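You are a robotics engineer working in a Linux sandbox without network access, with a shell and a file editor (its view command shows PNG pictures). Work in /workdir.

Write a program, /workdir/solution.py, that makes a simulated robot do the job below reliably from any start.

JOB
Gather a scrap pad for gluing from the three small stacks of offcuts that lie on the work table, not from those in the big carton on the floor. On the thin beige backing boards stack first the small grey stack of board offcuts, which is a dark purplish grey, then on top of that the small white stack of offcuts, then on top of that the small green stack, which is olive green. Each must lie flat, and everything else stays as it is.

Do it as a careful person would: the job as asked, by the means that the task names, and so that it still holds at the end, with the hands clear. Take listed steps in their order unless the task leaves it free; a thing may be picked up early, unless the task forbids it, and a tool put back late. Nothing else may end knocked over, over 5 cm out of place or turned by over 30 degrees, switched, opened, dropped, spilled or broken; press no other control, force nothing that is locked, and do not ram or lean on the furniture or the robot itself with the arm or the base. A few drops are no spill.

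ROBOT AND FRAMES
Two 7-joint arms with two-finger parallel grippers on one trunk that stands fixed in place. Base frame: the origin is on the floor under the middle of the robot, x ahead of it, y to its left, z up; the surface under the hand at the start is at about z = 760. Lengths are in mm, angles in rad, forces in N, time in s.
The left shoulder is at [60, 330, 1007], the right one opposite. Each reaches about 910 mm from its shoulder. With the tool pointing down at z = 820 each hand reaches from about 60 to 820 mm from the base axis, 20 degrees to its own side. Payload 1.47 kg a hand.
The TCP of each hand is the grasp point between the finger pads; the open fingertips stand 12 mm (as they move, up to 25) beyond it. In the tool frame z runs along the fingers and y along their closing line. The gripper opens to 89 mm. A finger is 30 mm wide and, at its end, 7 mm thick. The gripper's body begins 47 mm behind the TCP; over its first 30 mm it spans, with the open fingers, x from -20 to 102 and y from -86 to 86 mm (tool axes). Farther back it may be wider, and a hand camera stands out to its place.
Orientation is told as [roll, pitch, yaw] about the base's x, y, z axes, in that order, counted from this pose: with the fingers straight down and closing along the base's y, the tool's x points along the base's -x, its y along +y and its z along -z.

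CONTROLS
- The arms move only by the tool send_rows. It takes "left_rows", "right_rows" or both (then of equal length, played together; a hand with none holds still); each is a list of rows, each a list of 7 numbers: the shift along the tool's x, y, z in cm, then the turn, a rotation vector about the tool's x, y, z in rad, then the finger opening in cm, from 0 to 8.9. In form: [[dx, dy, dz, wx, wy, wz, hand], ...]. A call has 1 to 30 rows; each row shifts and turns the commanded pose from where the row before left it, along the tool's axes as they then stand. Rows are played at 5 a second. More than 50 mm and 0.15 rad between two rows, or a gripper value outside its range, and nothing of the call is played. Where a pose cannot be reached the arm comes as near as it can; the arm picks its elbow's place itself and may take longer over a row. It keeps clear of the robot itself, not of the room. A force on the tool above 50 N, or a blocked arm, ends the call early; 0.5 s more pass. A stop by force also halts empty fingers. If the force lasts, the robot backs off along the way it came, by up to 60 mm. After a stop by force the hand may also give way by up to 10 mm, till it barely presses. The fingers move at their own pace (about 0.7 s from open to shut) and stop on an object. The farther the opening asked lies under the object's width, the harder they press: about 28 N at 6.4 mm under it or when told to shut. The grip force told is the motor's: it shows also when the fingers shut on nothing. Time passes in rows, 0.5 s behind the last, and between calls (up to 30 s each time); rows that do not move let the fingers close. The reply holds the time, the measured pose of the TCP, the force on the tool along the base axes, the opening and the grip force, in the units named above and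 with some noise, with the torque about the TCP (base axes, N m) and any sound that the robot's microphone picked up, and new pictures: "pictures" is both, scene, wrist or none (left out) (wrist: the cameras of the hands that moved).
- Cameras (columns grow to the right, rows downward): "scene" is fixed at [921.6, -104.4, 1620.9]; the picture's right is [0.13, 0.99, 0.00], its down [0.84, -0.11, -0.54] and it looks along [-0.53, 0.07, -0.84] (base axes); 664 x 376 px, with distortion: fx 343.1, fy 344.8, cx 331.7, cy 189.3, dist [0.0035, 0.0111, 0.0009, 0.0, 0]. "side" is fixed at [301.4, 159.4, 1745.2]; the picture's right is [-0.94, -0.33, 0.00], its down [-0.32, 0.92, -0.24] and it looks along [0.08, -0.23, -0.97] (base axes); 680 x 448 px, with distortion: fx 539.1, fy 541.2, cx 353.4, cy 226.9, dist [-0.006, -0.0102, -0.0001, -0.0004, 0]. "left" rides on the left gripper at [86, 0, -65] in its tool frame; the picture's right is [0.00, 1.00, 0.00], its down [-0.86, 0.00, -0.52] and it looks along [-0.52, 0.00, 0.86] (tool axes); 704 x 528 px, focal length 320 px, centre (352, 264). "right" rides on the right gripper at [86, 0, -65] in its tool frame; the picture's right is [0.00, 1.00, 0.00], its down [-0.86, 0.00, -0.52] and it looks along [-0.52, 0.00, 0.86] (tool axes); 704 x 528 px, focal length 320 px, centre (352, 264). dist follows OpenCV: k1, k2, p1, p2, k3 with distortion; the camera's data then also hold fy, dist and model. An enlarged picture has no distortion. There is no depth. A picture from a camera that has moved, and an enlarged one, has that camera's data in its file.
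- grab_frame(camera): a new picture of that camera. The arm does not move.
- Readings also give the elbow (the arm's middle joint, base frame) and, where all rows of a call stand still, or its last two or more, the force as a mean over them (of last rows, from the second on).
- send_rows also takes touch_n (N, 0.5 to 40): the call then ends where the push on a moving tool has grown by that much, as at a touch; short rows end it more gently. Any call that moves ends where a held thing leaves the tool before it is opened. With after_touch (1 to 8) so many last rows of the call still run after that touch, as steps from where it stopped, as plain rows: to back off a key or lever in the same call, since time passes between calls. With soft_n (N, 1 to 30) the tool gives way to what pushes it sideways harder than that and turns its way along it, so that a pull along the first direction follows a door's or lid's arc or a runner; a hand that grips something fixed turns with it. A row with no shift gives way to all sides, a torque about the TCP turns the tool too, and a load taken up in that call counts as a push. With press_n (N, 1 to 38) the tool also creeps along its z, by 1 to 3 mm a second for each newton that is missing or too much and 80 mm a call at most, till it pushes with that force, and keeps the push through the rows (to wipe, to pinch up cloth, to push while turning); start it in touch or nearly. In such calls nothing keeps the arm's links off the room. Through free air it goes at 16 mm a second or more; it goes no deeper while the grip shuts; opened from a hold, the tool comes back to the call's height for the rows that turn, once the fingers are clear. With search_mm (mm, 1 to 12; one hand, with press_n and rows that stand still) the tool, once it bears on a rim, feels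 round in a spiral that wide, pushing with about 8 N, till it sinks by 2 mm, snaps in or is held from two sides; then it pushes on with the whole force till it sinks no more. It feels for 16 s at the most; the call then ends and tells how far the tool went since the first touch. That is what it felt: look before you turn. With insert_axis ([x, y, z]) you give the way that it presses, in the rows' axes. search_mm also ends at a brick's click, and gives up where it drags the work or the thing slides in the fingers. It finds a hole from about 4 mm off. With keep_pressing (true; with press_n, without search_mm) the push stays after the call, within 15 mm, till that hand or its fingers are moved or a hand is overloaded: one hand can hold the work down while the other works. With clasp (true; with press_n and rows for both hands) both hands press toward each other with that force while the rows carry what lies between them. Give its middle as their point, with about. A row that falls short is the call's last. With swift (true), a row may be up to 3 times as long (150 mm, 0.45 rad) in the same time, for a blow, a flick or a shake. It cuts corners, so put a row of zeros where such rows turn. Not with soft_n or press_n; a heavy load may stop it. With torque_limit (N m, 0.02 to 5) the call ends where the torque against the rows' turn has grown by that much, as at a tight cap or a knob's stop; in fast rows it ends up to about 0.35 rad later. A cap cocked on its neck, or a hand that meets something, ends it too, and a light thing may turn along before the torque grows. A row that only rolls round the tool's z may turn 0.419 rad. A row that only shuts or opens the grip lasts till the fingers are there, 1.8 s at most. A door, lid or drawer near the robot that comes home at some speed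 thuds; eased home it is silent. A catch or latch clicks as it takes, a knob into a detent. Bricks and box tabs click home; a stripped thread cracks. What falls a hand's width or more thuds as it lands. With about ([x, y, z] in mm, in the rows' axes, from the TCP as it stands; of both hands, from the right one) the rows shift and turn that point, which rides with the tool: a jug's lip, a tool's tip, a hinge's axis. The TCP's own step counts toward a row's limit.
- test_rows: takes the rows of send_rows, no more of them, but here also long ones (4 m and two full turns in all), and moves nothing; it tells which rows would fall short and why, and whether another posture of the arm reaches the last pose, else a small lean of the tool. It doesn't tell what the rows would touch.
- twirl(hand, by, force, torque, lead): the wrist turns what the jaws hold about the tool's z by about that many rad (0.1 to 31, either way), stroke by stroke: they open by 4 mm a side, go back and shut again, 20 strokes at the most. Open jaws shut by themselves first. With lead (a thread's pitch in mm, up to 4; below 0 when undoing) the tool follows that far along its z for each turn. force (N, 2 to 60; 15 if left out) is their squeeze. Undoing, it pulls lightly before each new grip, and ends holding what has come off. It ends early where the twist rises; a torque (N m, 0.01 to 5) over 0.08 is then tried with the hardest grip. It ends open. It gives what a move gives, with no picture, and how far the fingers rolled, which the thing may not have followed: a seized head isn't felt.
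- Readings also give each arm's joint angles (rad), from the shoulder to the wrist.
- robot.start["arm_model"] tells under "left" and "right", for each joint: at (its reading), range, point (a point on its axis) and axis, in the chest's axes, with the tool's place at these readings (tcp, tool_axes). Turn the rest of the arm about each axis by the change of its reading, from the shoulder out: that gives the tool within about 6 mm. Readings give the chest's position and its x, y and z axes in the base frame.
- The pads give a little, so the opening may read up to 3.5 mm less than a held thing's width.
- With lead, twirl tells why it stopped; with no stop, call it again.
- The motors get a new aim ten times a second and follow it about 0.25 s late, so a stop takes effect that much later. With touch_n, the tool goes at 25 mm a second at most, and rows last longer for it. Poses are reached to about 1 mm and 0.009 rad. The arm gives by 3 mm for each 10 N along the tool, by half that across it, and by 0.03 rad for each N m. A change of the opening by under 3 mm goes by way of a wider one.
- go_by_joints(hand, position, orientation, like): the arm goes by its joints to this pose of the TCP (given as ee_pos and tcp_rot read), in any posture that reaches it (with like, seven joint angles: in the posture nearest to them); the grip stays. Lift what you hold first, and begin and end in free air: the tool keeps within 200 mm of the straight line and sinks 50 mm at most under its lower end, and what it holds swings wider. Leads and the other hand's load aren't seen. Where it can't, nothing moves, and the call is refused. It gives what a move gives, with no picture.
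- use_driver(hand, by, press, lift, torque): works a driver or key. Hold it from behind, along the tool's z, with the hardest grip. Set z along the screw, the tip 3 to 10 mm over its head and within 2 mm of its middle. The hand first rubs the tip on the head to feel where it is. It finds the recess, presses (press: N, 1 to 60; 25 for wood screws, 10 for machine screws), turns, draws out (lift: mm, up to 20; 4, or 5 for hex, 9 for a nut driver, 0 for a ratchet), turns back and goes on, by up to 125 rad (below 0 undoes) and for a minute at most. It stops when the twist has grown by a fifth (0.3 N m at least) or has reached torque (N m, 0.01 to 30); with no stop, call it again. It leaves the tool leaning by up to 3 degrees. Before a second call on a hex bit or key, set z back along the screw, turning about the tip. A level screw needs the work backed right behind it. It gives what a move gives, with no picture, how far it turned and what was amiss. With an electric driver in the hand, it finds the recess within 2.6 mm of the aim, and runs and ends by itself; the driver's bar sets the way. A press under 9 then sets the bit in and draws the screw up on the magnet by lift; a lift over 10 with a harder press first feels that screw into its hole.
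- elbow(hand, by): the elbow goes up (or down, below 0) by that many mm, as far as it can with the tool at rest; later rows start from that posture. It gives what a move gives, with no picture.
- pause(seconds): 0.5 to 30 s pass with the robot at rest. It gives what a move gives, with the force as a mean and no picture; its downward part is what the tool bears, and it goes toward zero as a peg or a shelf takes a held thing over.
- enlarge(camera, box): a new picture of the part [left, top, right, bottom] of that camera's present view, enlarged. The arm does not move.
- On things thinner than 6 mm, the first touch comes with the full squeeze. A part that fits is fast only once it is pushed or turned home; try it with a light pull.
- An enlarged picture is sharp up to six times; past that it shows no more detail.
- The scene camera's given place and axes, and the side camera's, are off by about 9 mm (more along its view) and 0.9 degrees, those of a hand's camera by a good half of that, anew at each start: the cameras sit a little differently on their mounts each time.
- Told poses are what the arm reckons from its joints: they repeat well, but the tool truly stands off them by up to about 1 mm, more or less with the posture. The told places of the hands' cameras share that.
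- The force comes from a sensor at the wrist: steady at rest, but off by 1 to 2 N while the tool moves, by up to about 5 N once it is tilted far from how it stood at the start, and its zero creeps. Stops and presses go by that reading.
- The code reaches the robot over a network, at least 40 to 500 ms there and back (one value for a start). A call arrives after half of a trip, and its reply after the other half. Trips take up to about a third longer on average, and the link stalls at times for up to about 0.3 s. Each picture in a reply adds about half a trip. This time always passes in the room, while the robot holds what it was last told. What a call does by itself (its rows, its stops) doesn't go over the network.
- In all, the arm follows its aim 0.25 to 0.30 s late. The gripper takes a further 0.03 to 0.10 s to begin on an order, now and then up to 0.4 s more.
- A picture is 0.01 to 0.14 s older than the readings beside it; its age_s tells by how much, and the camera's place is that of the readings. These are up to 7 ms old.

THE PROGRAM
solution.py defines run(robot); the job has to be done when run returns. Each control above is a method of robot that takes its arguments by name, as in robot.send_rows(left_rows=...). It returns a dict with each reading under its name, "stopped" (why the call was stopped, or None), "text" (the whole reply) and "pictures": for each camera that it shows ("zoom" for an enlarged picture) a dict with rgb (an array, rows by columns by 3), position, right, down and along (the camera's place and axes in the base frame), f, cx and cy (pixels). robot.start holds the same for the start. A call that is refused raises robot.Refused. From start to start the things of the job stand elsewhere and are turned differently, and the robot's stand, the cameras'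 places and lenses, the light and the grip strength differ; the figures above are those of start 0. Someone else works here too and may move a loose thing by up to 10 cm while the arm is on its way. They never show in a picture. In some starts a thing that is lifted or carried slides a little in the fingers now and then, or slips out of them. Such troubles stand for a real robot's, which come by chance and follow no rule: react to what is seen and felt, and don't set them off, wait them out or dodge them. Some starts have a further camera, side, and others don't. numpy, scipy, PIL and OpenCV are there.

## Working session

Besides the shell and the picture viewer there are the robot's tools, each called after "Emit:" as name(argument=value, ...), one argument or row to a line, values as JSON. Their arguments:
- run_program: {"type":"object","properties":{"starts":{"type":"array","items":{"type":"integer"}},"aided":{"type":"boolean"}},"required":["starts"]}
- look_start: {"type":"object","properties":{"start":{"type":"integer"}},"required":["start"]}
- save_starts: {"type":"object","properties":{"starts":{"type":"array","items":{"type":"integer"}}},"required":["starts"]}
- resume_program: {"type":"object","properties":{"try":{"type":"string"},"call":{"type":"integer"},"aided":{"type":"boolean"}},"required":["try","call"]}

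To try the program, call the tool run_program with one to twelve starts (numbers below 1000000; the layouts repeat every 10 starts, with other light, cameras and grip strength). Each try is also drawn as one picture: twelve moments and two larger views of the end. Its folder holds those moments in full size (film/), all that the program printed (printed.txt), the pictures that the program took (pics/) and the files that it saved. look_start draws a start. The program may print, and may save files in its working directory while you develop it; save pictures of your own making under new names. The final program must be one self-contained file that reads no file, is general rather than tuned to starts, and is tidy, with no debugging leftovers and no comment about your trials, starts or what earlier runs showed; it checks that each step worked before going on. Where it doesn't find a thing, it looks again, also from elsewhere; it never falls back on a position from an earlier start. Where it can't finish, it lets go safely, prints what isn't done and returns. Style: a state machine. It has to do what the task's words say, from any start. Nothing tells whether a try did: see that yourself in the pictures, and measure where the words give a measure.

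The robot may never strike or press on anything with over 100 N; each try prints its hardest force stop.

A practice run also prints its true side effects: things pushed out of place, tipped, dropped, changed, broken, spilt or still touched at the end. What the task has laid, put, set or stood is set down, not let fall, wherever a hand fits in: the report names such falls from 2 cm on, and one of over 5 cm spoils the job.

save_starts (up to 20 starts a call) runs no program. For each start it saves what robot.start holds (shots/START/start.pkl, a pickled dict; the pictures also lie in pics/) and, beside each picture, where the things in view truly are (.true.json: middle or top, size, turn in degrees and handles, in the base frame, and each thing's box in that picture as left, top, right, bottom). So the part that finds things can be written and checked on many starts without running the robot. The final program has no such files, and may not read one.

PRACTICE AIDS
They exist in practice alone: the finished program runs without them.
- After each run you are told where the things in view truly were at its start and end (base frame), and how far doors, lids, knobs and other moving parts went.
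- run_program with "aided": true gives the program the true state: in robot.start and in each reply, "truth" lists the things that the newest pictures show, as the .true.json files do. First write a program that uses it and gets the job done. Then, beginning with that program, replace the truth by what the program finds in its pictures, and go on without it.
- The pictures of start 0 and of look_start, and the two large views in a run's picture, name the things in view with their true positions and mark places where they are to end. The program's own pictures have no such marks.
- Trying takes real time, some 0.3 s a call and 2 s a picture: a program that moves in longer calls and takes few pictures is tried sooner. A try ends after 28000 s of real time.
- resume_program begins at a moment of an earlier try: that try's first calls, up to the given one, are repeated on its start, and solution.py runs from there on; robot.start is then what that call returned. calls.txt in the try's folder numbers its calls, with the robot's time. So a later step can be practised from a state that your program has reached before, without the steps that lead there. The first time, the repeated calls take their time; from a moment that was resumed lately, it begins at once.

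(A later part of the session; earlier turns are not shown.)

```bash
cd /workdir; python3 -c "
import json,glob
for s in range(20):
    seen={}
    for c in ['scene','side','left','right']:
        try: t=json.load(open(f'shots/{s}/pics/000_{c}.true.json'))
        except: continue
        if isinstance(t,dict): t=t.get('things',t)
        for o in t:
            seen.setdefault(o['name'],o)
    print(s)
    for n,o in seen.items():
        if 'invoice' not in n: print('   ',{k:v for k,v in o.items() if k!='box'})
" | head -150
```

```text
0
    {'name': 'grey board offcut stack', 'centre': [456.0, -208.0, 771.0], 'size': [130.0, 70.0, 22.0], 'yaw': 15.0, 'tilt': 0, 'foot_top_z': [760.0, 782.0]}
    {'name': 'backing board stack', 'centre': [665.0, -176.0, 765.0], 'size': [88.0, 190.0, 10.0], 'yaw': -99.0, 'tilt': 0, 'foot_top_z': [760.0, 770.0]}
    {'name': 'white offcut stack', 'centre': [335.0, 111.0, 773.0], 'size': [110.0, 70.0, 26.0], 'yaw': -179.0, 'tilt': 0, 'foot_top_z': [760.0, 786.0]}
    {'name': 'green offcut stack', 'centre': [417.0, -7.0, 771.0], 'size': [80.0, 100.0, 22.0], 'yaw': 0.0, 'tilt': 0, 'foot_top_z': [760.0, 782.0]}
    {'name': 'key', 'centre': [484.0, -275.0, 771.0], 'moves': 'turns', 'axis': [0.0, 0.0, 1.0], 'pivot': [486.0, -291.0, 771.0], 'now': 0.0, 'shut_open': [0.0, 40.0]}
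    {'name': 'white tape roll', 'centre': [571.0, -359.0, 821.0], 'size': [78.0, 78.0, 24.0], 'yaw': -90.0, 'tilt': 0, 'foot_top_z': [809.0, 833.0]}
    {'name': 'paper clip', 'centre': [423.0, -290.0, 761.0], 'size': [41.0, 10.0, 1.0], 'yaw': -150.0, 'tilt': 0, 'foot_top_z': [760.0, 761.0]}
1
    {'name': 'grey board offcut stack', 'centre': [470.0, -1.0, 771.0], 'size': [130.0, 70.0, 22.0], 'yaw': 169.0, 'tilt': 0, 'foot_top_z': [760.0, 782.0]}
    {'name': 'backing board stack', 'centre': [670.0, -142.0, 765.0], 'size': [88.0, 190.0, 10.0], 'yaw': -92.0, 'tilt': 0, 'foot_top_z': [760.0, 770.0]}
    {'name': 'white offcut stack', 'centre': [394.0, 121.0, 773.0], 'size': [110.0, 70.0, 26.0], 'yaw': 179.0, 'tilt': 0, 'foot_top_z': [760.0, 786.0]}
    {'name': 'green offcut stack', 'centre': [601.0, 144.0, 771.0], 'size': [80.0, 100.0, 22.0], 'yaw': -117.0, 'tilt': 0, 'foot_top_z': [760.0, 782.0]}
    {'name': 'black rag', 'centre': [410.0, -228.0, 772.0], 'corners': [[481.0, -271.0, 764.0], [474.0, -180.0, 761.0], [337.0, -189.0, 757.0], [341.0, -275.0, 763.0]], 'top_z': 791.0, 'own_corners': [[341.0, -275.0, 763.0], [481.0, -271.0, 764.0], [474.0, -180.0, 761.0], [337.0, -189.0, 757.0]], 'lies_open': 0.67}
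    {'name': 'paper clip', 'centre': [523.0, -240.0, 761.0], 'size': [41.0, 10.0, 1.0], 'yaw': -150.0, 'tilt': 0, 'foot_top_z': [760.0, 761.0]}
    {'name': 'key', 'centre': [584.0, -225.0, 771.0], 'moves': 'turns', 'axis': [0.0, 0.0, 1.0], 'pivot': [586.0, -241.0, 771.0], 'now': 0.0, 'shut_open': [0.0, 40.0]}
    {'name': 'white paper slip', 'centre': [516.0, -296.0, 760.0], 'corners': [[558.0, -293.0, 760.0], [488.0, -265.0, 760.0], [475.0, -299.0, 760.0], [544.0, -327.0, 760.0]], 'top_z': 760.0, 'own_corners': [[488.0, -265.0, 760.0], [475.0, -299.0, 760.0], [544.0, -327.0, 760.0], [558.0, -293.0, 760.0]], 'lies_open': 1.0}
    {'name': 'key bunch', 'centre': [568.0, -295.0, 768.0], 'size': [118.0, 55.0, 17.0], 'yaw': -108.0, 'tilt': 0, 'foot_top_z': [759.0, 776.0]}
    {'name': 'red rag', 'centre': [378.0, -333.0, 770.0], 'corners': [[399.0, -399.0, 765.0], [397.0, -267.0, 766.0], [364.0, -262.0, 762.0], [370.0, -404.0, 762.0]], 'top_z': 784.0, 'own_corners': [[364.0, -262.0, 762.0], [370.0, -404.0, 762.0], [399.0, -399.0, 765.0], [397.0, -267.0, 766.0]], 'lies_open': 0.68}
    {'name': 'red bottle cap', 'centre': [520.0, -338.0, 767.0], 'size': [34.0, 33.0, 14.0], 'yaw': -90.0, 'tilt': 0, 'foot_top_z': [760.0, 774.0]}
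    {'name': 'folding stick', 'centre': [678.0, -39.0, 764.0], 'size': [19.0, 163.0, 9.0], 'yaw': -72.0, 'tilt': 0, 'foot_top_z': [760.0, 769.0]}
    {'name': 'flowered rag', 'centre': [452.0, -347.0, 759.0], 'corners': [[485.0, -398.0, 735.0], [487.0, -263.0, 763.0], [413.0, -263.0, 767.0], [408.0, -396.0, 707.0]], 'top_z': 793.0, 'own_corners': [[413.0, -263.0, 767.0], [408.0, -396.0, 707.0], [485.0, -394.0, 698.0], [487.0, -263.0, 763.0]], 'lies_open': 0.55}
2
    {'name': 'grey board offcut stack', 'centre': [446.0, -62.0, 771.0], 'size': [130.0, 70.0, 22.0], 'yaw': -35.0, 'tilt': 0, 'foot_top_z': [760.0, 782.0]}
    {'name': 'backing board stack', 'centre': [874.0, -69.0, 765.0], 'size': [88.0, 190.0, 10.0], 'yaw': 107.0, 'tilt': 0, 'foot_top_z': [760.0, 770.0]}
    {'name': 'white offcut stack', 'centre': [341.0, 108.0, 773.0], 'size': [110.0, 70.0, 26.0], 'yaw': -5.0, 'tilt': 0, 'foot_top_z': [760.0, 786.0]}
    {'name': 'green offcut stack', 'centre': [490.0, 146.0, 771.0], 'size': [80.0, 100.0, 22.0], 'yaw': -87.0, 'tilt': 0, 'foot_top_z': [760.0, 782.0]}
    {'name': 'black rag', 'centre': [360.0, -228.0, 772.0], 'corners': [[431.0, -271.0, 764.0], [424.0, -180.0, 761.0], [287.0, -189.0, 757.0], [291.0, -275.0, 763.0]], 'top_z': 791.0, 'own_corners': [[291.0, -275.0, 763.0], [431.0, -271.0, 764.0], [424.0, -180.0, 761.0], [287.0, -189.0, 757.0]], 'lies_open': 0.67}
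    {'name': 'paper clip', 'centre': [473.0, -240.0, 761.0], 'size': [41.0, 10.0, 1.0], 'yaw': -150.0, 'tilt': 0, 'foot_top_z': [760.0, 761.0]}
    {'name': 'key', 'centre': [534.0, -225.0, 771.0], 'moves': 'turns', 'axis': [0.0, 0.0, 1.0], 'pivot': [536.0, -241.0, 771.0], 'now': 0.0, 'shut_open': [0.0, 40.0]}
3
    {'name': 'grey board offcut stack', 'centre': [354.0, -123.0, 771.0], 'size': [130.0, 70.0, 22.0], 'yaw': -176.0, 'tilt': 0, 'foot_top_z': [760.0, 782.0]}
    {'name': 'backing board stack', 'centre': [747.0, -146.0, 765.0], 'size': [88.0, 190.0, 10.0], 'yaw': 81.0, 'tilt': 0, 'foot_top_z': [760.0, 770.0]}
    {'name': 'white offcut stack', 'centre': [361.0, 36.0, 773.0], 'size': [110.0, 70.0, 26.0], 'yaw': 79.0, 'tilt': 0, 'foot_top_z': [760.0, 786.0]}
    {'name': 'green offcut stack', 'centre': [549.0, 87.0, 771.0], 'size': [80.0, 100.0, 22.0], 'yaw': -60.0, 'tilt': 0, 'foot_top_z': [760.0, 782.0]}
    {'name': 'black rag', 'centre': [360.0, -278.0, 772.0], 'corners': [[431.0, -321.0, 764.0], [424.0, -230.0, 761.0], [287.0, -239.0, 757.0], [291.0, -325.0, 763.0]], 'top_z': 791.0, 'own_corners': [[291.0, -325.0, 763.0], [431.0, -321.0, 764.0], [424.0, -230.0, 761.0], [287.0, -239.0, 757.0]], 'lies_open': 0.67}
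    {'name': 'paper clip', 'centre': [473.0, -290.0, 761.0], 'size': [41.0, 10.0, 1.0], 'yaw': -150.0, 'tilt': 0, 'foot_top_z': [760.0, 761.0]}
    {'name': 'key', 'centre': [534.0, -275.0, 771.0], 'moves': 'turns', 'axis': [0.0, 0.0, 1.0], 'pivot': [536.0, -291.0, 771.0], 'now': 0.0, 'shut_open': [0.0, 40.0]}
4
    {'name': 'grey board offcut stack', 'centre': [450.0, -180.0, 771.0], 'size': [130.0, 70.0, 22.0], 'yaw': -90.0, 'tilt': 0, 'foot_top_z': [760.0, 783.0]}
    {'name': 'backing board stack', 'centre': [778.0, -136.0, 765.0], 'size': [88.0, 190.0, 10.0], 'yaw': -94.0, 'tilt': 0, 'foot_top_z': [760.0, 770.0]}
    {'name': 'white offcut stack', 'centre': [401.0, 11.0, 773.0], 'size': [110.0, 70.0, 26.0], 'yaw': 64.0, 'tilt': 0, 'foot_top_z': [760.0, 786.0]}
    {'name': 'green offcut stack', 'centre': [574.0, 82.0, 771.0], 'size': [80.0, 100.0, 22.0], 'yaw': -161.0, 'tilt': 0, 'foot_top_z': [760.0, 782.0]}
    {'name': 'key', 'centre': [534.0, -275.0, 771.0], 'moves': 'turns', 'axis': [0.0, 0.0, 1.0], 'pivot': [536.0, -291.0, 771.0], 'now': 0.0, 'shut_open': [0.0, 40.0]}
    {'name': 'paper clip', 'centre': [473.0, -290.0, 761.0], 'size': [41.0, 10.0, 1.0], 'yaw': -150.0, 'tilt': 0, 'foot_top_z': [760.0, 761.0]}
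    {'name': 'key bunch', 'centre': [518.0, -345.0, 768.0], 'size': [118.0, 55.0, 17.0], 'yaw': -108.0, 'tilt': 0, 'foot_top_z': [759.0, 776.0]}
    {'name': 'white tape roll', 'centre': [621.0, -359.0, 821.0], 'size': [78.0, 78.0, 24.0], 'yaw': -90.0, 'tilt': 0, 'foot_top_z': [809.0, 833.0]}
    {'name': 'white paper slip', 'centre': [466.0, -346.0, 760.0], 'corners': [[508.0, -343.0, 760.0], [438.0, -315.0, 760.0], [425.0, -349.0, 760.0], [494.0, -377.0, 760.0]], 'top_z': 760.0, 'own_corners': [[438.0, -315.0, 760.0], [425.0, -349.0, 760.0], [494.0, -377.0, 760.0], [508.0, -343.0, 760.0]], 'lies_open': 1.0}
    {'name': 'black rag', 'centre': [360.0, -278.0, 772.0], 'corners': [[432.0, -320.0, 765.0], [422.0, -230.0, 760.0], [287.0, -239.0, 757.0], [291.0, -325.0, 763.0]], 'top_z': 789.0, 'own_corners': [[291.0, -325.0, 763.0], [432.0, -320.0, 765.0], [422.0, -230.0, 760.0], [287.0, -239.0, 757.0]], 'lies_open': 0.67}
    {'name': 'red bottle cap', 'centre': [470.0, -388.0, 767.0], 'size': [34.0, 33.0, 14.0], 'yaw': -90.0, 'tilt': 0, 'foot_top_z': [760.0, 774.0]}
5
    {'name': 'grey board offcut stack', 'centre': [478.0, -170.0, 771.0], 'size': [130.0, 70.0, 22.0], 'yaw': 86.0, 'tilt': 0, 'foot_top_z': [760.0, 782.0]}
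    {'name': 'backing board stack', 'centre': [715.0, -176.0, 765.0], 'size': [88.0, 190.0, 10.0], 'yaw': -99.0, 'tilt': 0, 'foot_top_z': [760.0, 770.0]}
    {'name': 'white offcut stack', 'centre': [344.0, 44.0, 773.0], 'size': [110.0, 70.0, 26.0], 'yaw': 133.0, 'tilt': 0, 'foot_top_z': [760.0, 786.0]}
    {'name': 'green offcut stack', 'centre': [487.0, 54.0, 771.0], 'size': [80.0, 100.0, 22.0], 'yaw': -171.0, 'tilt': 0, 'foot_top_z': [760.0, 782.0]}
    {'name': 'black rag', 'centre': [360.0, -278.0, 772.0], 'corners': [[431.0, -321.0, 764.0], [424.0, -230.0, 761.0], [287.0, -239.0, 757.0], [291.0, -325.0, 763.0]], 'top_z': 791.0, 'own_corners': [[291.0, -325.0, 763.0], [431.0, -321.0, 764.0], [424.0, -230.0, 761.0], [287.0, -239.0, 757.0]], 'lies_open': 0.67}
    {'name': 'paper clip', 'centre': [473.0, -290.0, 761.0], 'size': [41.0, 10.0, 1.0], 'yaw': -150.0, 'tilt': 0, 'foot_top_z': [760.0, 761.0]}
    {'name': 'key', 'centre': [534.0, -275.0, 771.0], 'moves': 'turns', 'axis': [0.0, 0.0, 1.0], 'pivot': [536.0, -291.0, 771.0], 'now': 0.0, 'shut_open': [0.0, 40.0]}
6
    {'name': 'grey board offcut stack', 'centre': [337.0, -163.0, 771.0], 'size': [130.0, 70.0, 22.0], 'yaw': -10.0, 'tilt': 0, 'foot_top_z': [760.0, 782.0]}
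    {'name': 'backing board stack', 'centre': [665.0, -176.0, 765.0], 'size': [88.0, 190.0, 10.0], 'yaw': -99.0, 'tilt': 0, 'foot_top_z': [760.0, 770.0]}
    {'name': 'white offcut stack', 'centre': [325.0, 106.0, 773.0], 'size': [110.0, 70.0, 26.0], 'yaw': 8.0, 'tilt': 0, 'foot_top_z': [760.0, 786.0]}
    {'name': 'green offcut stack', 'centre': [518.0, 73.0, 771.0], 'size': [80.0, 100.0, 22.0], 'yaw': 112.0, 'tilt': 0, 'foot_top_z': [760.0, 782.0]}
    {'name': 'key', 'centre': [484.0, -275.0, 771.0], 'moves': 'turns', 'axis': [0.0, 0.0, 1.0], 'pivot': [486.0, -291.0, 771.0], 'now': 0.0, 'shut_open': [0.0, 40.0]}
    {'name': 'black rag', 'centre': [310.0, -278.0, 772.0], 'corners': [[381.0, -321.0, 764.0], [374.0, -230.0, 761.0], [237.0, -239.0, 757.0], [241.0, -325.0, 763.0]], 'top_z': 791.0, 'own_corners': [[241.0, -325.0, 763.0], [381.0, -321.0, 764.0], [374.0, -230.0, 761.0], [237.0, -239.0, 757.0]], 'lies_open': 0.67}
    {'name': 'paper clip', 'centre': [423.0, -290.0, 761.0], 'size': [41.0, 10.0, 1.0], 'yaw': -150.0, 'tilt': 0, 'foot_top_z': [760.0, 761.0]}
7
    {'name': 'grey board offcut stack', 'centre': [429.0, -246.0, 771.0], 'size': [130.0, 70.0, 22.0], 'yaw': 139.0, 'tilt': 0, 'foot_top_z': [760.0, 782.0]}
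    {'name': 'backing board stack', 'centre': [733.0, -208.0, 765.0], 'size': [88.0, 190.0, 10.0], 'yaw': 82.0, 'tilt': 0, 'foot_top_z': [760.0, 770.0]}
    {'name': 'white offcut stack', 'centre': [318.0, 36.0, 773.0], 'size': [110.0, 70.0, 26.0], 'yaw': 103.0, 'tilt': 0, 'foot_top_z': [760.0, 786.0]}
    {'name': 'green offcut stack', 'centre': [499.0, -34.0, 771.0], 'size': [80.0, 100.0, 22.0], 'yaw': -123.0, 'tilt': 0, 'foot_top_z': [760.0, 782.0]}
    {'name': 'white tape roll', 'centre': [571.0, -409.0, 821.0], 'size': [78.0, 78.0, 24.0], 'yaw': -90.0, 'tilt': 0, 'foot_top_z': [809.0, 833.0]}
    {'name': 'key', 'centre': [484.0, -325.0, 771.0], 'moves': 'turns', 'axis': [0.0, 0.0, 1.0], 'pivot': [486.0, -340.0, 771.0], 'now': 0.0, 'shut_open': [0.0, 40.0]}
    {'name': 'key bunch', 'centre': [469.0, -394.0, 768.0], 'size': [118.0, 55.0, 17.0], 'yaw': -108.0, 'tilt': 0, 'foot_top_z': [759.0, 776.0]}
8
    {'name': 'grey board offcut stack', 'centre': [370.0, -202.0, 771.0], 'size': [130.0, 70.0, 22.0], 'yaw': 117.0, 'tilt': 0, 'foot_top_z': [760.0, 782.0]}
    {'name': 'backing board stack', 'centre': [818.0, -196.0, 765.0], 'size': [88.0, 190.0, 10.0], 'yaw': 96.0, 'tilt': 0, 'foot_top_z': [760.0, 770.0]}
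    {'name': 'white offcut stack', 'centre': [372.0, 22.0, 773.0], 'size': [110.0, 70.0, 26.0], 'yaw': -5.0, 'tilt': 0, 'foot_top_z': [760.0, 786.0]}
    {'name': 'green offcut stack', 'centre': [507.0, 48.0, 771.0], 'size': [80.0, 100.0, 22.0], 'yaw': -105.0, 'tilt': 0, 'foot_top_z': [760.0, 782.0]}
    {'name': 'key', 'centre': [484.0, -325.0, 771.0], 'moves': 'turns', 'axis': [0.0, 0.0, 1.0], 'pivot': [486.0, -341.0, 771.0], 'now': 0.0, 'shut_open': [0.0, 40.0]}
    {'name': 'white tape roll', 'centre': [571.0, -409.0, 821.0], 'size': [78.0, 78.0, 24.0], 'yaw': -90.0, 'tilt': 0, 'foot_top_z': [809.0, 833.0]}
    {'name': 'paper clip', 'centre': [423.0, -340.0, 761.0], 'size': [41.0, 10.0, 1.0], 'yaw': -150.0, 'tilt': 0, 'foot_top_z': [760.0, 761.0]}
    {'name': 'key bunch', 'centre': [468.0, -395.0, 768.0], 'size': [118.0, 55.0, 17.0], 'yaw': -108.0, 'tilt': 0, 'foot_top_z': [759.0, 776.0]}
    {'name': 'white paper slip', 'centre': [416.0, -396.0, 760.0], 'corners': [[458.0, -393.0, 760.0], [388.0, -365.0, 760.0], [375.0, -399.0, 760.0], [444.0, -427.0, 760.0]], 'top_z': 760.0, 'own_corners': [[388.0, -365.0, 760.0], [375.0, -399.0, 760.0], [444.0, -427.0, 760.0], [458.0, -393.0, 760.0]], 'lies_open': 1.0}
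    {'name': 'red bottle cap', 'centre': [420.0, -438.0, 767.0], 'size': [34.0, 33.0, 14.0], 'yaw': -90.0, 'tilt': 0, 'foot_top_z': [760.0, 774.0]}
    {'name': 'black type box lid', 'centre': [596.0, -412.0, 800.0], 'size': [105.0, 140.0, 17.0], 'yaw': -89.0, 'tilt': 0, 'foot_top_z': [792.0, 809.0]}
    {'name': 'black rag', 'centre': [310.0, -328.0, 772.0], 'corners': [[381.0, -371.0, 764.0], [374.0, -280.0, 761.0], [237.0, -289.0, 757.0], [241.0, -375.0, 763.0]], 'top_z': 791.0, 'own_corners': [[241.0, -375.0, 763.0], [381.0, -371.0, 764.0], [374.0, -280.0, 761.0], [237.0, -289.0, 757.0]], 'lies_open': 0.67}
    {'name': 'black type box', 'centre': [596.0, -412.0, 785.0], 'size': [99.0, 134.0, 42.0], 'yaw': -89.0, 'tilt': 0, 'foot_top_z': [764.0, 806.0]}
9
    {'name': 'grey board offcut stack', 'centre': [363.0, -151.0, 771.0], 'size': [130.0, 70.0, 22.0], 'yaw': -147.0, 'tilt': 0, 'foot_top_z': [760.0, 782.0]}
    {'name': 'backing board stack', 'centre': [771.0, -185.0, 765.0], 'size': [88.0, 190.0, 10.0], 'yaw': -175.0, 'tilt': 0, 'foot_top_z': [760.0, 770.0]}
    {'name': 'white offcut stack', 'centre': [353.0, -2.0, 773.0], 'size': [110.0, 70.0, 26.0], 'yaw': -98.0, 'tilt': 0, 'foot_top_z': [760.0, 786.0]}
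    {'name': 'green offcut stack', 'centre': [495.0, -115.0, 771.0], 'size': [80.0, 100.0, 22.0], 'yaw': 176.0, 'tilt': 0, 'foot_top_z': [760.0, 782.0]}
    {'name': 'white tape roll', 'centre': [621.0, -409.0, 821.0], 'size': [78.0, 78.0, 24.0], 'yaw': -90.0, 'tilt': 0, 'foot_top_z': [809.0, 833.0]}
    {'name': 'key', 'centre': [534.0, -325.0, 771.0], 'moves': 'turns', 'axis': [0.0, 0.0, 1.0], 'pivot': [536.0, -340.0, 771.0], 'now': 0.0, 'shut_open': [0.0, 40.0]}
    {'name': 'paper clip', 'centre': [474.0, -340.0, 761.0], 'size': [41.0, 10.0, 1.0], 'yaw': -150.0, 'tilt': 0, 'foot_top_z': [760.0, 761.0]}
10
    {'name': 'grey board offcut stack', 'centre': [456.0, -208.0, 771.0], 'size': [130.0, 70.0, 22.0], 'yaw': 15.0, 'tilt': 0, 'foot_top_z': [760.0, 782.0]}
    {'name': 'backing board stack', 'centre': [665.0, -176.0, 765.0], 'size': [88.0, 190.0, 10.0], 'yaw': -99.0, 'tilt': 0, 'foot_top_z': [760.0, 770.0]}
    {'name': 'white offcut stack', 'centre': [335.0, 111.0, 773.0], 'size': [110.0, 70.0, 26.0], 'yaw': -179.0, 'tilt': 0, 'foot_top_z': [760.0, 786.0]}
    {'name': 'green offcut stack', 'centre': [417.0, -7.0, 771.0], 'size': [80.0, 100.0, 22.0], 'yaw': 0.0, 'tilt': 0, 'foot_top_z': [760.0, 782.0]}
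    {'name': 'white tape roll', 'centre': [571.0, -359.0, 821.0], 'size': [78.0, 78.0, 24.0], 'yaw': -90.0, 'tilt': 0, 'foot_top_z': [809.0, 833.0]}
    {'name': 'key', 'centre': [484.0, -275.0, 771.0], 'moves': 'turns', 'axis': [0.0, 0.0, 1.0], 'pivot': [486.0, -291.0, 771.0], 'now': 0.0, 'shut_open': [0.0, 40.0]}
    {'name': 'paper clip', 'centre': [423.0, -290.0, 761.0], 'size': [41.0, 10.0, 1.0], 'yaw': -150.0, 'tilt': 0, 'foot_top_z': [760.0, 761.0]}
11
    {'name': 'grey board offcut stack', 'centre': [470.0, -1.0, 771.0], 'size': [130.0, 70.0, 22.0], 'yaw': 169.0, 'tilt': 0, 'foot_top_z': [760.0, 782.0]}
    {'name': 'backing board stack', 'centre': [670.0, -142.0, 765.0], 'size': [88.0, 190.0, 10.0], 'yaw': -92.0, 'tilt': 0, 'foot_top_z': [760.0, 770.0]}
    {'name': 'white offcut stack', 'centre': [394.0, 121.0, 773.0], 'size': [110.0, 70.0, 26.0], 'yaw': 179.0, 'tilt': 0, 'foot_top_z': [760.0, 786.0]}
    {'name': 'green offcut stack', 'centre': [601.0, 144.0, 771.0], 'size': [80.0, 100.0, 22.0], 'yaw': -117.0, 'tilt': 0, 'foot_top_z': [760.0, 782.0]}
    {'name': 'black rag', 'centre': [410.0, -228.0, 772.0], 'corners': [[481.0, -271.0, 764.0], [474.0, -180.0, 761.0], [337.0, -189.0, 757.0], [341.0, -275.0, 763.0]], 'top_z': 791.0, 'own_corners': [[341.0, -275.0, 763.0], [481.0, -271.0, 764.0], [474.0, -180.0, 761.0], [337.0, -189.0, 757.0]], 'lies_open': 0.67}
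    {'name': 'paper clip', 'centre': [523.0, -240.0, 761.0], 'size': [41.0, 10.0, 1.0], 'yaw': -150.0, 'tilt': 0, 'foot_top_z': [760.0, 761.0]}
    {'name': 'key', 'centre': [584.0, -225.0, 771.0], 'moves': 'turns', 'axis': [0.0, 0.0, 1.0], 'pivot': [586.0, -241.0, 771.0], 'now': 0.0, 'shut_open': [0.0, 40.0]}
    {'name': 'white paper slip', 'centre': [516.0, -296.0, 760.0], 'corners': [[558.0, -293.0, 760.0], [488.0, -265.0, 760.0], [475.0, -299.0, 760.0], [544.0, -327.0, 760.0]], 'top_z': 760.0, 'own_corners': [[488.0, -265.0, 760.0], [475.0, -299.0, 760.0], [544.0, -327.0, 760.0], [558.0, -293.0, 760.0]], 'lies_open': 1.0}
    {'name': 'key bunch', 'centre': [568.0, -295.0, 768.0], 'size': [118.0, 55.0, 17.0], 'yaw': -108.0, 'tilt': 0, 'foot_top_z': [759.0, 776.0]}
    {'name': 'red rag', 'centre': [378.0, -333.0, 770.0], 'corners': [[399.0, -399.0, 765.0], [397.0, -267.0, 766.0], [364.0, -262.0, 762.0], [370.0, -404.0, 762.0]], 'top_z': 784.0, 'own_corners': [[364.0, -262.0, 762.0], [370.0, -404.0, 762.0], [399.0, -399.0, 765.0], [397.0, -267.0, 766.0]], 'lies_open': 0.68}
    {'name': 'folding stick', 'centre': [678.0, -39.0, 764.0], 'size': [19.0, 163.0, 9.0], 'yaw': -72.0, 'tilt': 0, 'foot_top_z': [760.0, 769.0]}
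    {'name': 'red bottle cap', 'centre': [520.0, -338.0, 767.0], 'size': [34.0, 33.0, 14.0], 'yaw': -90.0, 'tilt': 0, 'foot_top_z': [760.0, 774.0]}
    {'name': 'flowered rag', 'centre': [452.0, -347.0, 759.0], 'corners': [[485.0, -398.0, 735.0], [487.0, -263.0, 763.0], [413.0, -263.0, 767.0], [408.0, -396.0, 707.0]], 'top_z': 793.0, 'own_corners': [[413.0, -263.0, 767.0], [408.0, -396.0, 707.0], [485.0, -394.0, 698.0], [487.0, -263.0, 763.0]], 'lies_open': 0.55}
12
    {'name': 'grey board offcut stack', 'centre': [446.0, -62.0, 771.0], 'size': [130.0, 70.0, 22.0], 'yaw': -35.0, 'tilt': 0, 'foot_top_z': [760.0, 782.0]}
    {'name': 'backing board stack', 'centre': [874.0, -69.0, 765.0], 'size': [88.0, 190.0, 10.0], 'yaw': 107.0, 'tilt': 0, 'foot_top_z': [760.0, 770.0]}
    {'name': 'white offcut stack', 'centre': [341.0, 108.0, 773.0], 'size': [110.0, 70.0, 26.0], 'yaw': -5.0, 'tilt': 0, 'foot_top_z': [760.0, 786.0]}
    {'name': 'green offcut stack', 'centre': [490.0, 146.0, 771.0], 'size': [80.0, 100.0, 22.0], 'yaw': -87.0, 'tilt': 0, 'foot_top_z': [760.0, 782.0]}
    {'name': 'black rag', 'centre': [360.0, -228.0, 772.0], 'corners': [[431.0, -271.0, 764.0], [424.0, -180.0, 761.0], [287.0, -189.0, 757.0], [291.0, -275.0, 763.0]], 'top_z': 791.0, 'own_corners': [[291.0, -275.0, 763.0], [431.0, -271.0, 764.0], [424.0, -180.0, 761.0], [287.0, -189.0, 757.0]], 'lies_open': 0.67}
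    {'name': 'paper clip', 'centre': [473.0, -240.0, 761.0], 'size': [41.0, 10.0, 1.0], 'yaw': -150.0, 'tilt': 0, 'foot_top_z': [760.0, 761.0]}
    {'name': 'key', 'centre': [534.0, -225.0, 771.0], 'moves': 'turns', 'axis': [0.0, 0.0, 1.0], 'pivot': [536.0, -241.0, 771.0], 'now': 0.0, 'shut_open': [0.0, 40.0]}
13
    {'name': 'grey board offcut stack', 'centre': [354.0, -123.0, 771.0], 'size': [130.0, 70.0, 22.0], 'yaw': -176.0, 'tilt': 0, 'foot_top_z': [760.0, 782.0]}
    {'name': 'backing board stack', 'centre': [747.0, -146.0, 765.0], 'size': [88.0, 190.0, 10.0], 'yaw': 81.0, 'tilt': 0, 'foot_top_z': [760.0, 770.0]}
    {'name': 'white offcut stack', 'centre': [361.0, 36.0, 773.0], 'size': [110.0, 70.0, 26.0], 'yaw': 79.0, 'tilt': 0, 'foot_top_z': [760.0, 786.0]}
    {'name': 'green offcut stack', 'centre': [549.0, 87.0, 771.0], 'size': [80.0, 100.0, 22.0], 'yaw': -60.0, 'tilt': 0, 'foot_top_z': [760.0, 782.0]}
    {'name': 'paper clip', 'centre': [473.0, -290.0, 761.0], 'size': [41.0, 10.0, 1.0], 'yaw': -150.0, 'tilt': 0, 'foot_top_z': [760.0, 761.0]}
    {'name': 'black rag', 'centre': [360.0, -278.0, 772.0], 'corners': [[431.0, -321.0, 764.0], [424.0, -230.0, 761.0], [287.0, -239.0, 757.0], [291.0, -325.0, 763.0]], 'top_z': 791.0, 'own_corners': [[291.0, -325.0, 763.0], [431.0, -321.0, 764.0], [424.0, -230.0, 761.0], [287.0, -239.0, 757.0]], 'lies_open': 0.67}
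    {'name': 'key', 'centre': [534.0, -275.0, 771.0], 'moves': 'turns', 'axis': [0.0, 0.0, 1.0], 'pivot': [536.0, -291.0, 771.0], 'now': 0.0, 'shut_open': [0.0, 40.0]}
    {'name': 'white paper slip', 'centre': [466.0, -346.0, 760.0], 'corners': [[508.0, -343.0, 760.0], [438.0, -315.0, 760.0], [425.0, -349.0, 760.0], [494.0, -377.0, 760.0]], 'top_z': 760.0, 'own_corners': [[438.0, -315.0, 760.0], [425.0, -349.0, 760.0], [494.0, -377.0, 760.0], [508.0, -343.0, 760.0]], 'lies_open': 1.0}
    {'name': 'key bunch', 'centre': [518.0, -345.0, 768.0], 'size': [118.0, 55.0, 17.0], 'yaw': -108.0, 'tilt': 0, 'foot_top_z': [759.0, 776.0]}
    {'name': 'red bottle cap', 'centre': [470.0, -388.0, 767.0], 'size': [34.0, 33.0, 14.0], 'yaw': -90.0, 'tilt': 0, 'foot_top_z': [760.0, 774.0]}
    {'name': 'white tape roll', 'centre': [621.0, -359.0, 821.0], 'size': [78.0, 78.0, 24.0], 'yaw': -90.0, 'tilt': 0, 'foot_top_z': [809.0, 833.0]}
    {'name': 'flowered rag', 'centre': [402.0, -397.0, 759.0], 'corners': [[435.0, -448.0, 735.0], [436.0, -313.0, 763.0], [363.0, -313.0, 767.0], [358.0, -446.0, 707.0]], 'top_z': 793.0, 'own_corners': [[363.0, -313.0, 767.0], [358.0, -446.0, 707.0], [435.0, -444.0, 698.0], [436.0, -313.0, 763.0]], 'lies_open': 0.55}
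14
    {'name': 'grey board offcut stack', 'centre': [450.0, -180.0, 771.0], 'size': [130.0, 70.0, 22.0], 'yaw': -90.0, 'tilt': 0, 'foot_top_z': [760.0, 783.0]}
    {'name': 'backing board stack', 'centre': [778.0, -136.0, 765.0], 'size': [88.0, 190.0, 10.0], 'yaw': -94.0, 'tilt': 0, 'foot_top_z': [760.0, 770.0]}
    {'name': 'white offcut stack', 'centre': [401.0, 11.0, 773.0], 'size': [110.0, 70.0, 26.0], 'yaw': 64.0, 'tilt': 0, 'foot_top_z': [760.0, 786.0]}
    {'name': 'green offcut stack', 'centre': [574.0, 82.0, 771.0], 'size': [80.0, 100.0, 22.0], 'yaw': -161.0, 'tilt': 0, 'foot_top_z': [760.0, 782.0]}
    {'name': 'key', 'centre': [534.0, -275.0, 771.0], 'moves': 'turns', 'axis': [0.0, 0.0, 1.0], 'pivot': [536.0, -291.0, 771.0], 'now': 0.0, 'shut_open': [0.0, 40.0]}
    {'name': 'paper clip', 'centre': [473.0, -290.0, 761.0], 'size': [41.0, 10.0, 1.0], 'yaw': -150.0, 'tilt': 0, 'foot_top_z': [760.0, 761.0]}
    {'name': 'black rag', 'centre': [360.0, -278.0, 772.0], 'corners': [[432.0, -320.0, 765.0], [422.0, -230.0, 760.0], [287.0, -239.0, 757.0], [291.0, -325.0, 763.0]], 'top_z': 789.0, 'own_corners': [[291.0, -325.0, 763.0], [432.0, -320.0, 765.0], [422.0, -230.0, 760.0], [287.0, -239.0, 757.0]], 'lies_open': 0.67}
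    {'name': 'key bunch', 'centre': [518.0, -345.0, 768.0], 'size': [118.0, 55.0, 17.0], 'yaw': -108.0, 'tilt': 0, 'foot_top_z': [759.0, 776.0]}
    {'name': 'white tape roll', 'centre': [621.0, -359.0, 821.0], 'size': [78.0, 78.0, 24.0], 'yaw': -90.0, 'tilt': 0, 'foot_top_z': [809.0, 833.0]}
    {'name': 'white paper slip', 'centre': [466.0, -346.0, 760.0], 'corners': [[508.0, -343.0, 760.0], [438.0, -315.0, 760.0], [425.0, -349.0, 760.0], [494.0, -377.0, 760.0]], 'top_z': 760.0, 'own_corners': [[438.0, -315.0, 760.0], [425.0, -349.0, 760.0], [494.0, -377.0, 760.0], [508.0, -343.0, 760.0]], 'lies_open': 1.0}Exception ignored on flushing sys.stdout:
BrokenPipeError: [Errno 32] Broken pipe
```

```bash
cd /workdir; mkdir -p dev; cat > dev/montage.py <<'E'
import pickle, numpy as np, cv2, sys
def load(s): return pickle.load(open(f'/workdir/shots/{s}/start.pkl','rb'))
if __name__=='__main__':
    for cam in ['scene','side','right','left']:
        ims=[]
        for s in range(10):
            p=load(s)['pictures']
            if cam in p:
                im=p[cam]['rgb'].copy(); print(s,cam,im.shape,p[cam]['position'],p[cam]['f'])
                im=cv2.resize(im,(664,int(im.shape[0]*664/im.shape[1])))
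                cv2.putText(im,str(s),(10,30),0,1,(255,0,0),2); ims.append(im)
        h=max(i.shape[0] for i in ims)
        ims=[np.pad(i,((0,h-i.shape[0]),(0,0),(0,0))) for i in ims]
        while len(ims)%3: ims.append(ims[0]*0)
        M=np.vstack([np.hstack(ims[i:i+3]) for i in range(0,len(ims),3)])
        cv2.imwrite(f'dev/m_{cam}.png',M[:,:,::-1])
E
python3 dev/montage.py; python3 -c "
import sys; sys.path.insert(0,'dev')
from montage import *
for s in range(20):
    d=load(s); print(s,d['left_ee_pos'],d['right_ee_pos'],d['left_tcp_rot'],d['chest position'],d['chest axes'][0],list(d['pictures']))
"
```

```text
0 scene (376, 664, 3) [ 921.6 -104.4 1620.9] 343.1
1 scene (376, 664, 3) [ 930.5 -106.4 1608. ] 348.3
2 scene (376, 664, 3) [1137.8  535.1 1427.9] 498.4
3 scene (376, 664, 3) [ 918.3  350.6 1599.4] 498.4
4 scene (376, 664, 3) [ 977.  -225.6 1624.4] 324.4
5 scene (376, 664, 3) [1169.1    8.  1437.4] 403.5
6 scene (376, 664, 3) [1151.3  130.3 1367. ] 467.6
7 scene (376, 664, 3) [ 811.4 -579.2 1605.5] 370.3
8 scene (376, 664, 3) [1184.2 -373.7 1452.6] 341.9
9 scene (376, 664, 3) [ 999.9 -557.9 1440.9] 432.3
0 side (448, 680, 3) [ 301.4  159.4 1745.2] 539.1
1 side (448, 680, 3) [ 251.4   13.4 1739.9] 481.1
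2 side (448, 680, 3) [ 668.1 -223.9 1819.4] 479.2
3 side (448, 680, 3) [ 266.1 -143.9 1775.6] 526.5
4 side (448, 680, 3) [ 324.5  -80.1 1759.9] 468.3
5 side (448, 680, 3) [ 421.3  -98.8 1802.4] 618.5
6 side (448, 680, 3) [ 276.7   27.6 1781.1] 495.7
7 side (448, 680, 3) [ 365.   -29.  1806.1] 419.4
8 side (448, 680, 3) [ 584.4 -192.4 1807.1] 369.6
9 side (448, 680, 3) [ 686.4 -122.1 1760.3] 418.8
0 right (528, 704, 3) [ 353.3 -224.7 1139.6] 320.2
1 right (528, 704, 3) [ 360.9 -121.1 1047.9] 320.2
2 right (528, 704, 3) [ 287.8 -115.7 1138.5] 320.2
3 right (528, 704, 3) [ 335.5 -190.  1136.2] 320.2
4 right (528, 704, 3) [ 397.7 -248.4 1048.7] 320.2
5 right (528, 704, 3) [ 324.8 -211.9 1085.9] 320.2
6 right (528, 704, 3) [ 313.2 -232.3 1120.1] 320.2
7 right (528, 704, 3) [ 357.7 -356.9 1117.5] 320.2
8 right (528, 704, 3) [ 361.7 -328.4 1055.8] 320.2
9 right (528, 704, 3) [ 384.9 -327.6 1114.7] 320.2
0 left (528, 704, 3) [ 349.1  157.2 1129.7] 320.2
1 left (528, 704, 3) [ 332.3  203.9 1140.8] 320.2
2 left (528, 704, 3) [ 346.2  162.9 1079.4] 320.2
3 left (528, 704, 3) [ 341.1  175.1 1140.4] 320.2
4 left (528, 704, 3) [ 356.7  134.  1052.8] 320.2
5 left (528, 704, 3) [ 344.7  168.4 1067.4] 320.2
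6 left (528, 704, 3) [ 341.8  172.6 1063.2] 320.2
7 left (528, 704, 3) [ 368.6   75.8 1039.7] 320.2
8 left (528, 704, 3) [ 438.4   85.  1104.3] 320.2
9 left (528, 704, 3) [ 367.6   93.2 1078.7] 320.2
0 [435.5, 156.3, 1065.1] [440.2, -224.9, 1075.1] [-0.002, -0.002, -0.002] [0.1, -0.0, 1007.0] [1.0, -0.0002, 0.0] ['scene', 'right', 'left', 'side']
1 [415.1, 204.1, 1079.8] [447.2, -121.1, 983.2] [-0.002, 0.005, 0.0] [-0.2, 0.1, 1007.0] [1.0, -0.0002, 0.0] ['scene', 'right', 'left', 'side']
2 [433.5, 162.7, 1014.5] [374.5, -115.6, 1073.5] [0.0, 0.0, 0.0] [-0.1, 0.0, 1007.0] [1.0, -0.0002, 0.0] ['scene', 'right', 'left', 'side']
3 [427.6, 175.5, 1075.6] [422.1, -190.1, 1071.4] [0.0, 0.0, -0.002] [0.0, 0.1, 1007.0] [1.0, -0.0002, 0.0] ['scene', 'right', 'left', 'side']
4 [442.8, 133.3, 988.1] [484.0, -249.0, 983.5] [0.0, 0.0, -0.004] [0.1, 0.1, 1006.9] [1.0, -0.0002, 0.0] ['scene', 'right', 'left', 'side']
5 [431.1, 167.8, 1002.6] [411.3, -212.0, 1021.0] [0.0, 0.0, -0.002] [0.0, 0.0, 1007.0] [1.0, -0.0002, 0.0] ['scene', 'right', 'left', 'side']
6 [429.0, 172.7, 998.4] [400.2, -232.2, 1055.3] [0.0, 0.0, -0.002] [-0.1, -0.1, 1007.0] [1.0, -0.0002, 0.0] ['scene', 'right', 'left', 'side']
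7 [455.8, 76.4, 975.1] [444.3, -356.7, 1052.8] [0.0, 0.0, 0.002] [0.1, -0.1, 1006.9] [1.0, 0.0, 0.0] ['scene', 'right', 'left', 'side']
8 [524.2, 84.3, 1039.4] [447.9, -328.5, 991.0] [0.0, 0.0, 0.0] [0.1, 0.1, 1007.1] [1.0, -0.0002, 0.0] ['scene', 'right', 'left', 'side']
9 [453.4, 92.8, 1013.6] [471.0, -327.4, 1049.5] [0.0, 0.0, 0.0] [-0.0, 0.1, 1007.0] [1.0, 0.0, 0.0] ['scene', 'right', 'left', 'side']
10 [438.2, 149.3, 1035.2] [409.9, -297.7, 1080.0] [0.0, 0.0, 0.0] [0.2, 0.0, 1007.1] [1.0, -0.0002, 0.0] ['scene', 'right', 'left', 'side']
11 [427.1, 178.1, 1078.8] [448.5, -114.2, 984.7] [0.0, 0.0, 0.0] [0.2, -0.1, 1006.9] [1.0, -0.0002, 0.0] ['scene', 'right', 'left', 'side']
12 [421.6, 192.8, 1018.9] [438.2, -148.7, 1021.8] [0.0, 0.0, 0.002] [0.1, -0.2, 1007.0] [1.0, -0.0002, 0.0] ['scene', 'right', 'left', 'side']
13 [443.1, 133.5, 1011.9] [444.2, -273.2, 998.9] [-0.002, 0.002, 0.0] [-0.0, -0.0, 1007.1] [1.0, -0.0002, 0.0] ['scene', 'right', 'left', 'side']
14 [489.5, 119.0, 1008.7] [464.2, -253.5, 1018.9] [0.002, 0.0, -0.003] [0.0, -0.0, 1007.0] [1.0, -0.0002, 0.0] ['scene', 'right', 'left', 'side']
15 [447.2, 119.7, 995.8] [419.9, -193.4, 1041.2] [0.0, 0.0, 0.0] [-0.1, 0.1, 1007.0] [1.0, -0.0002, 0.0] ['scene', 'right', 'left', 'side']
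16 [432.1, 166.1, 1026.8] [406.0, -221.8, 1066.3] [0.0, 0.002, 0.002] [-0.0, -0.1, 1007.0] [1.0, -0.0002, 0.0] ['scene', 'right', 'left', 'side']
17 [460.9, 41.6, 988.9] [489.9, -336.9, 1017.4] [0.0, 0.0, 0.0] [0.0, -0.0, 1007.0] [1.0, -0.0002, 0.0] ['scene', 'right', 'left', 'side']
18 [371.2, 125.2, 1079.8] [431.4, -257.5, 1048.4] [0.0, 0.002, 0.0] [0.1, 0.1, 1007.1] [1.0, -0.0002, 0.0] ['scene', 'right', 'left', 'side']
19 [458.1, 66.3, 1022.1] [402.3, -324.0, 1079.9] [0.0, 0.0, 0.0] [0.1, -0.0, 1007.1] [1.0, -0.0002, 0.0] ['scene', 'right', 'left', 'side']
```

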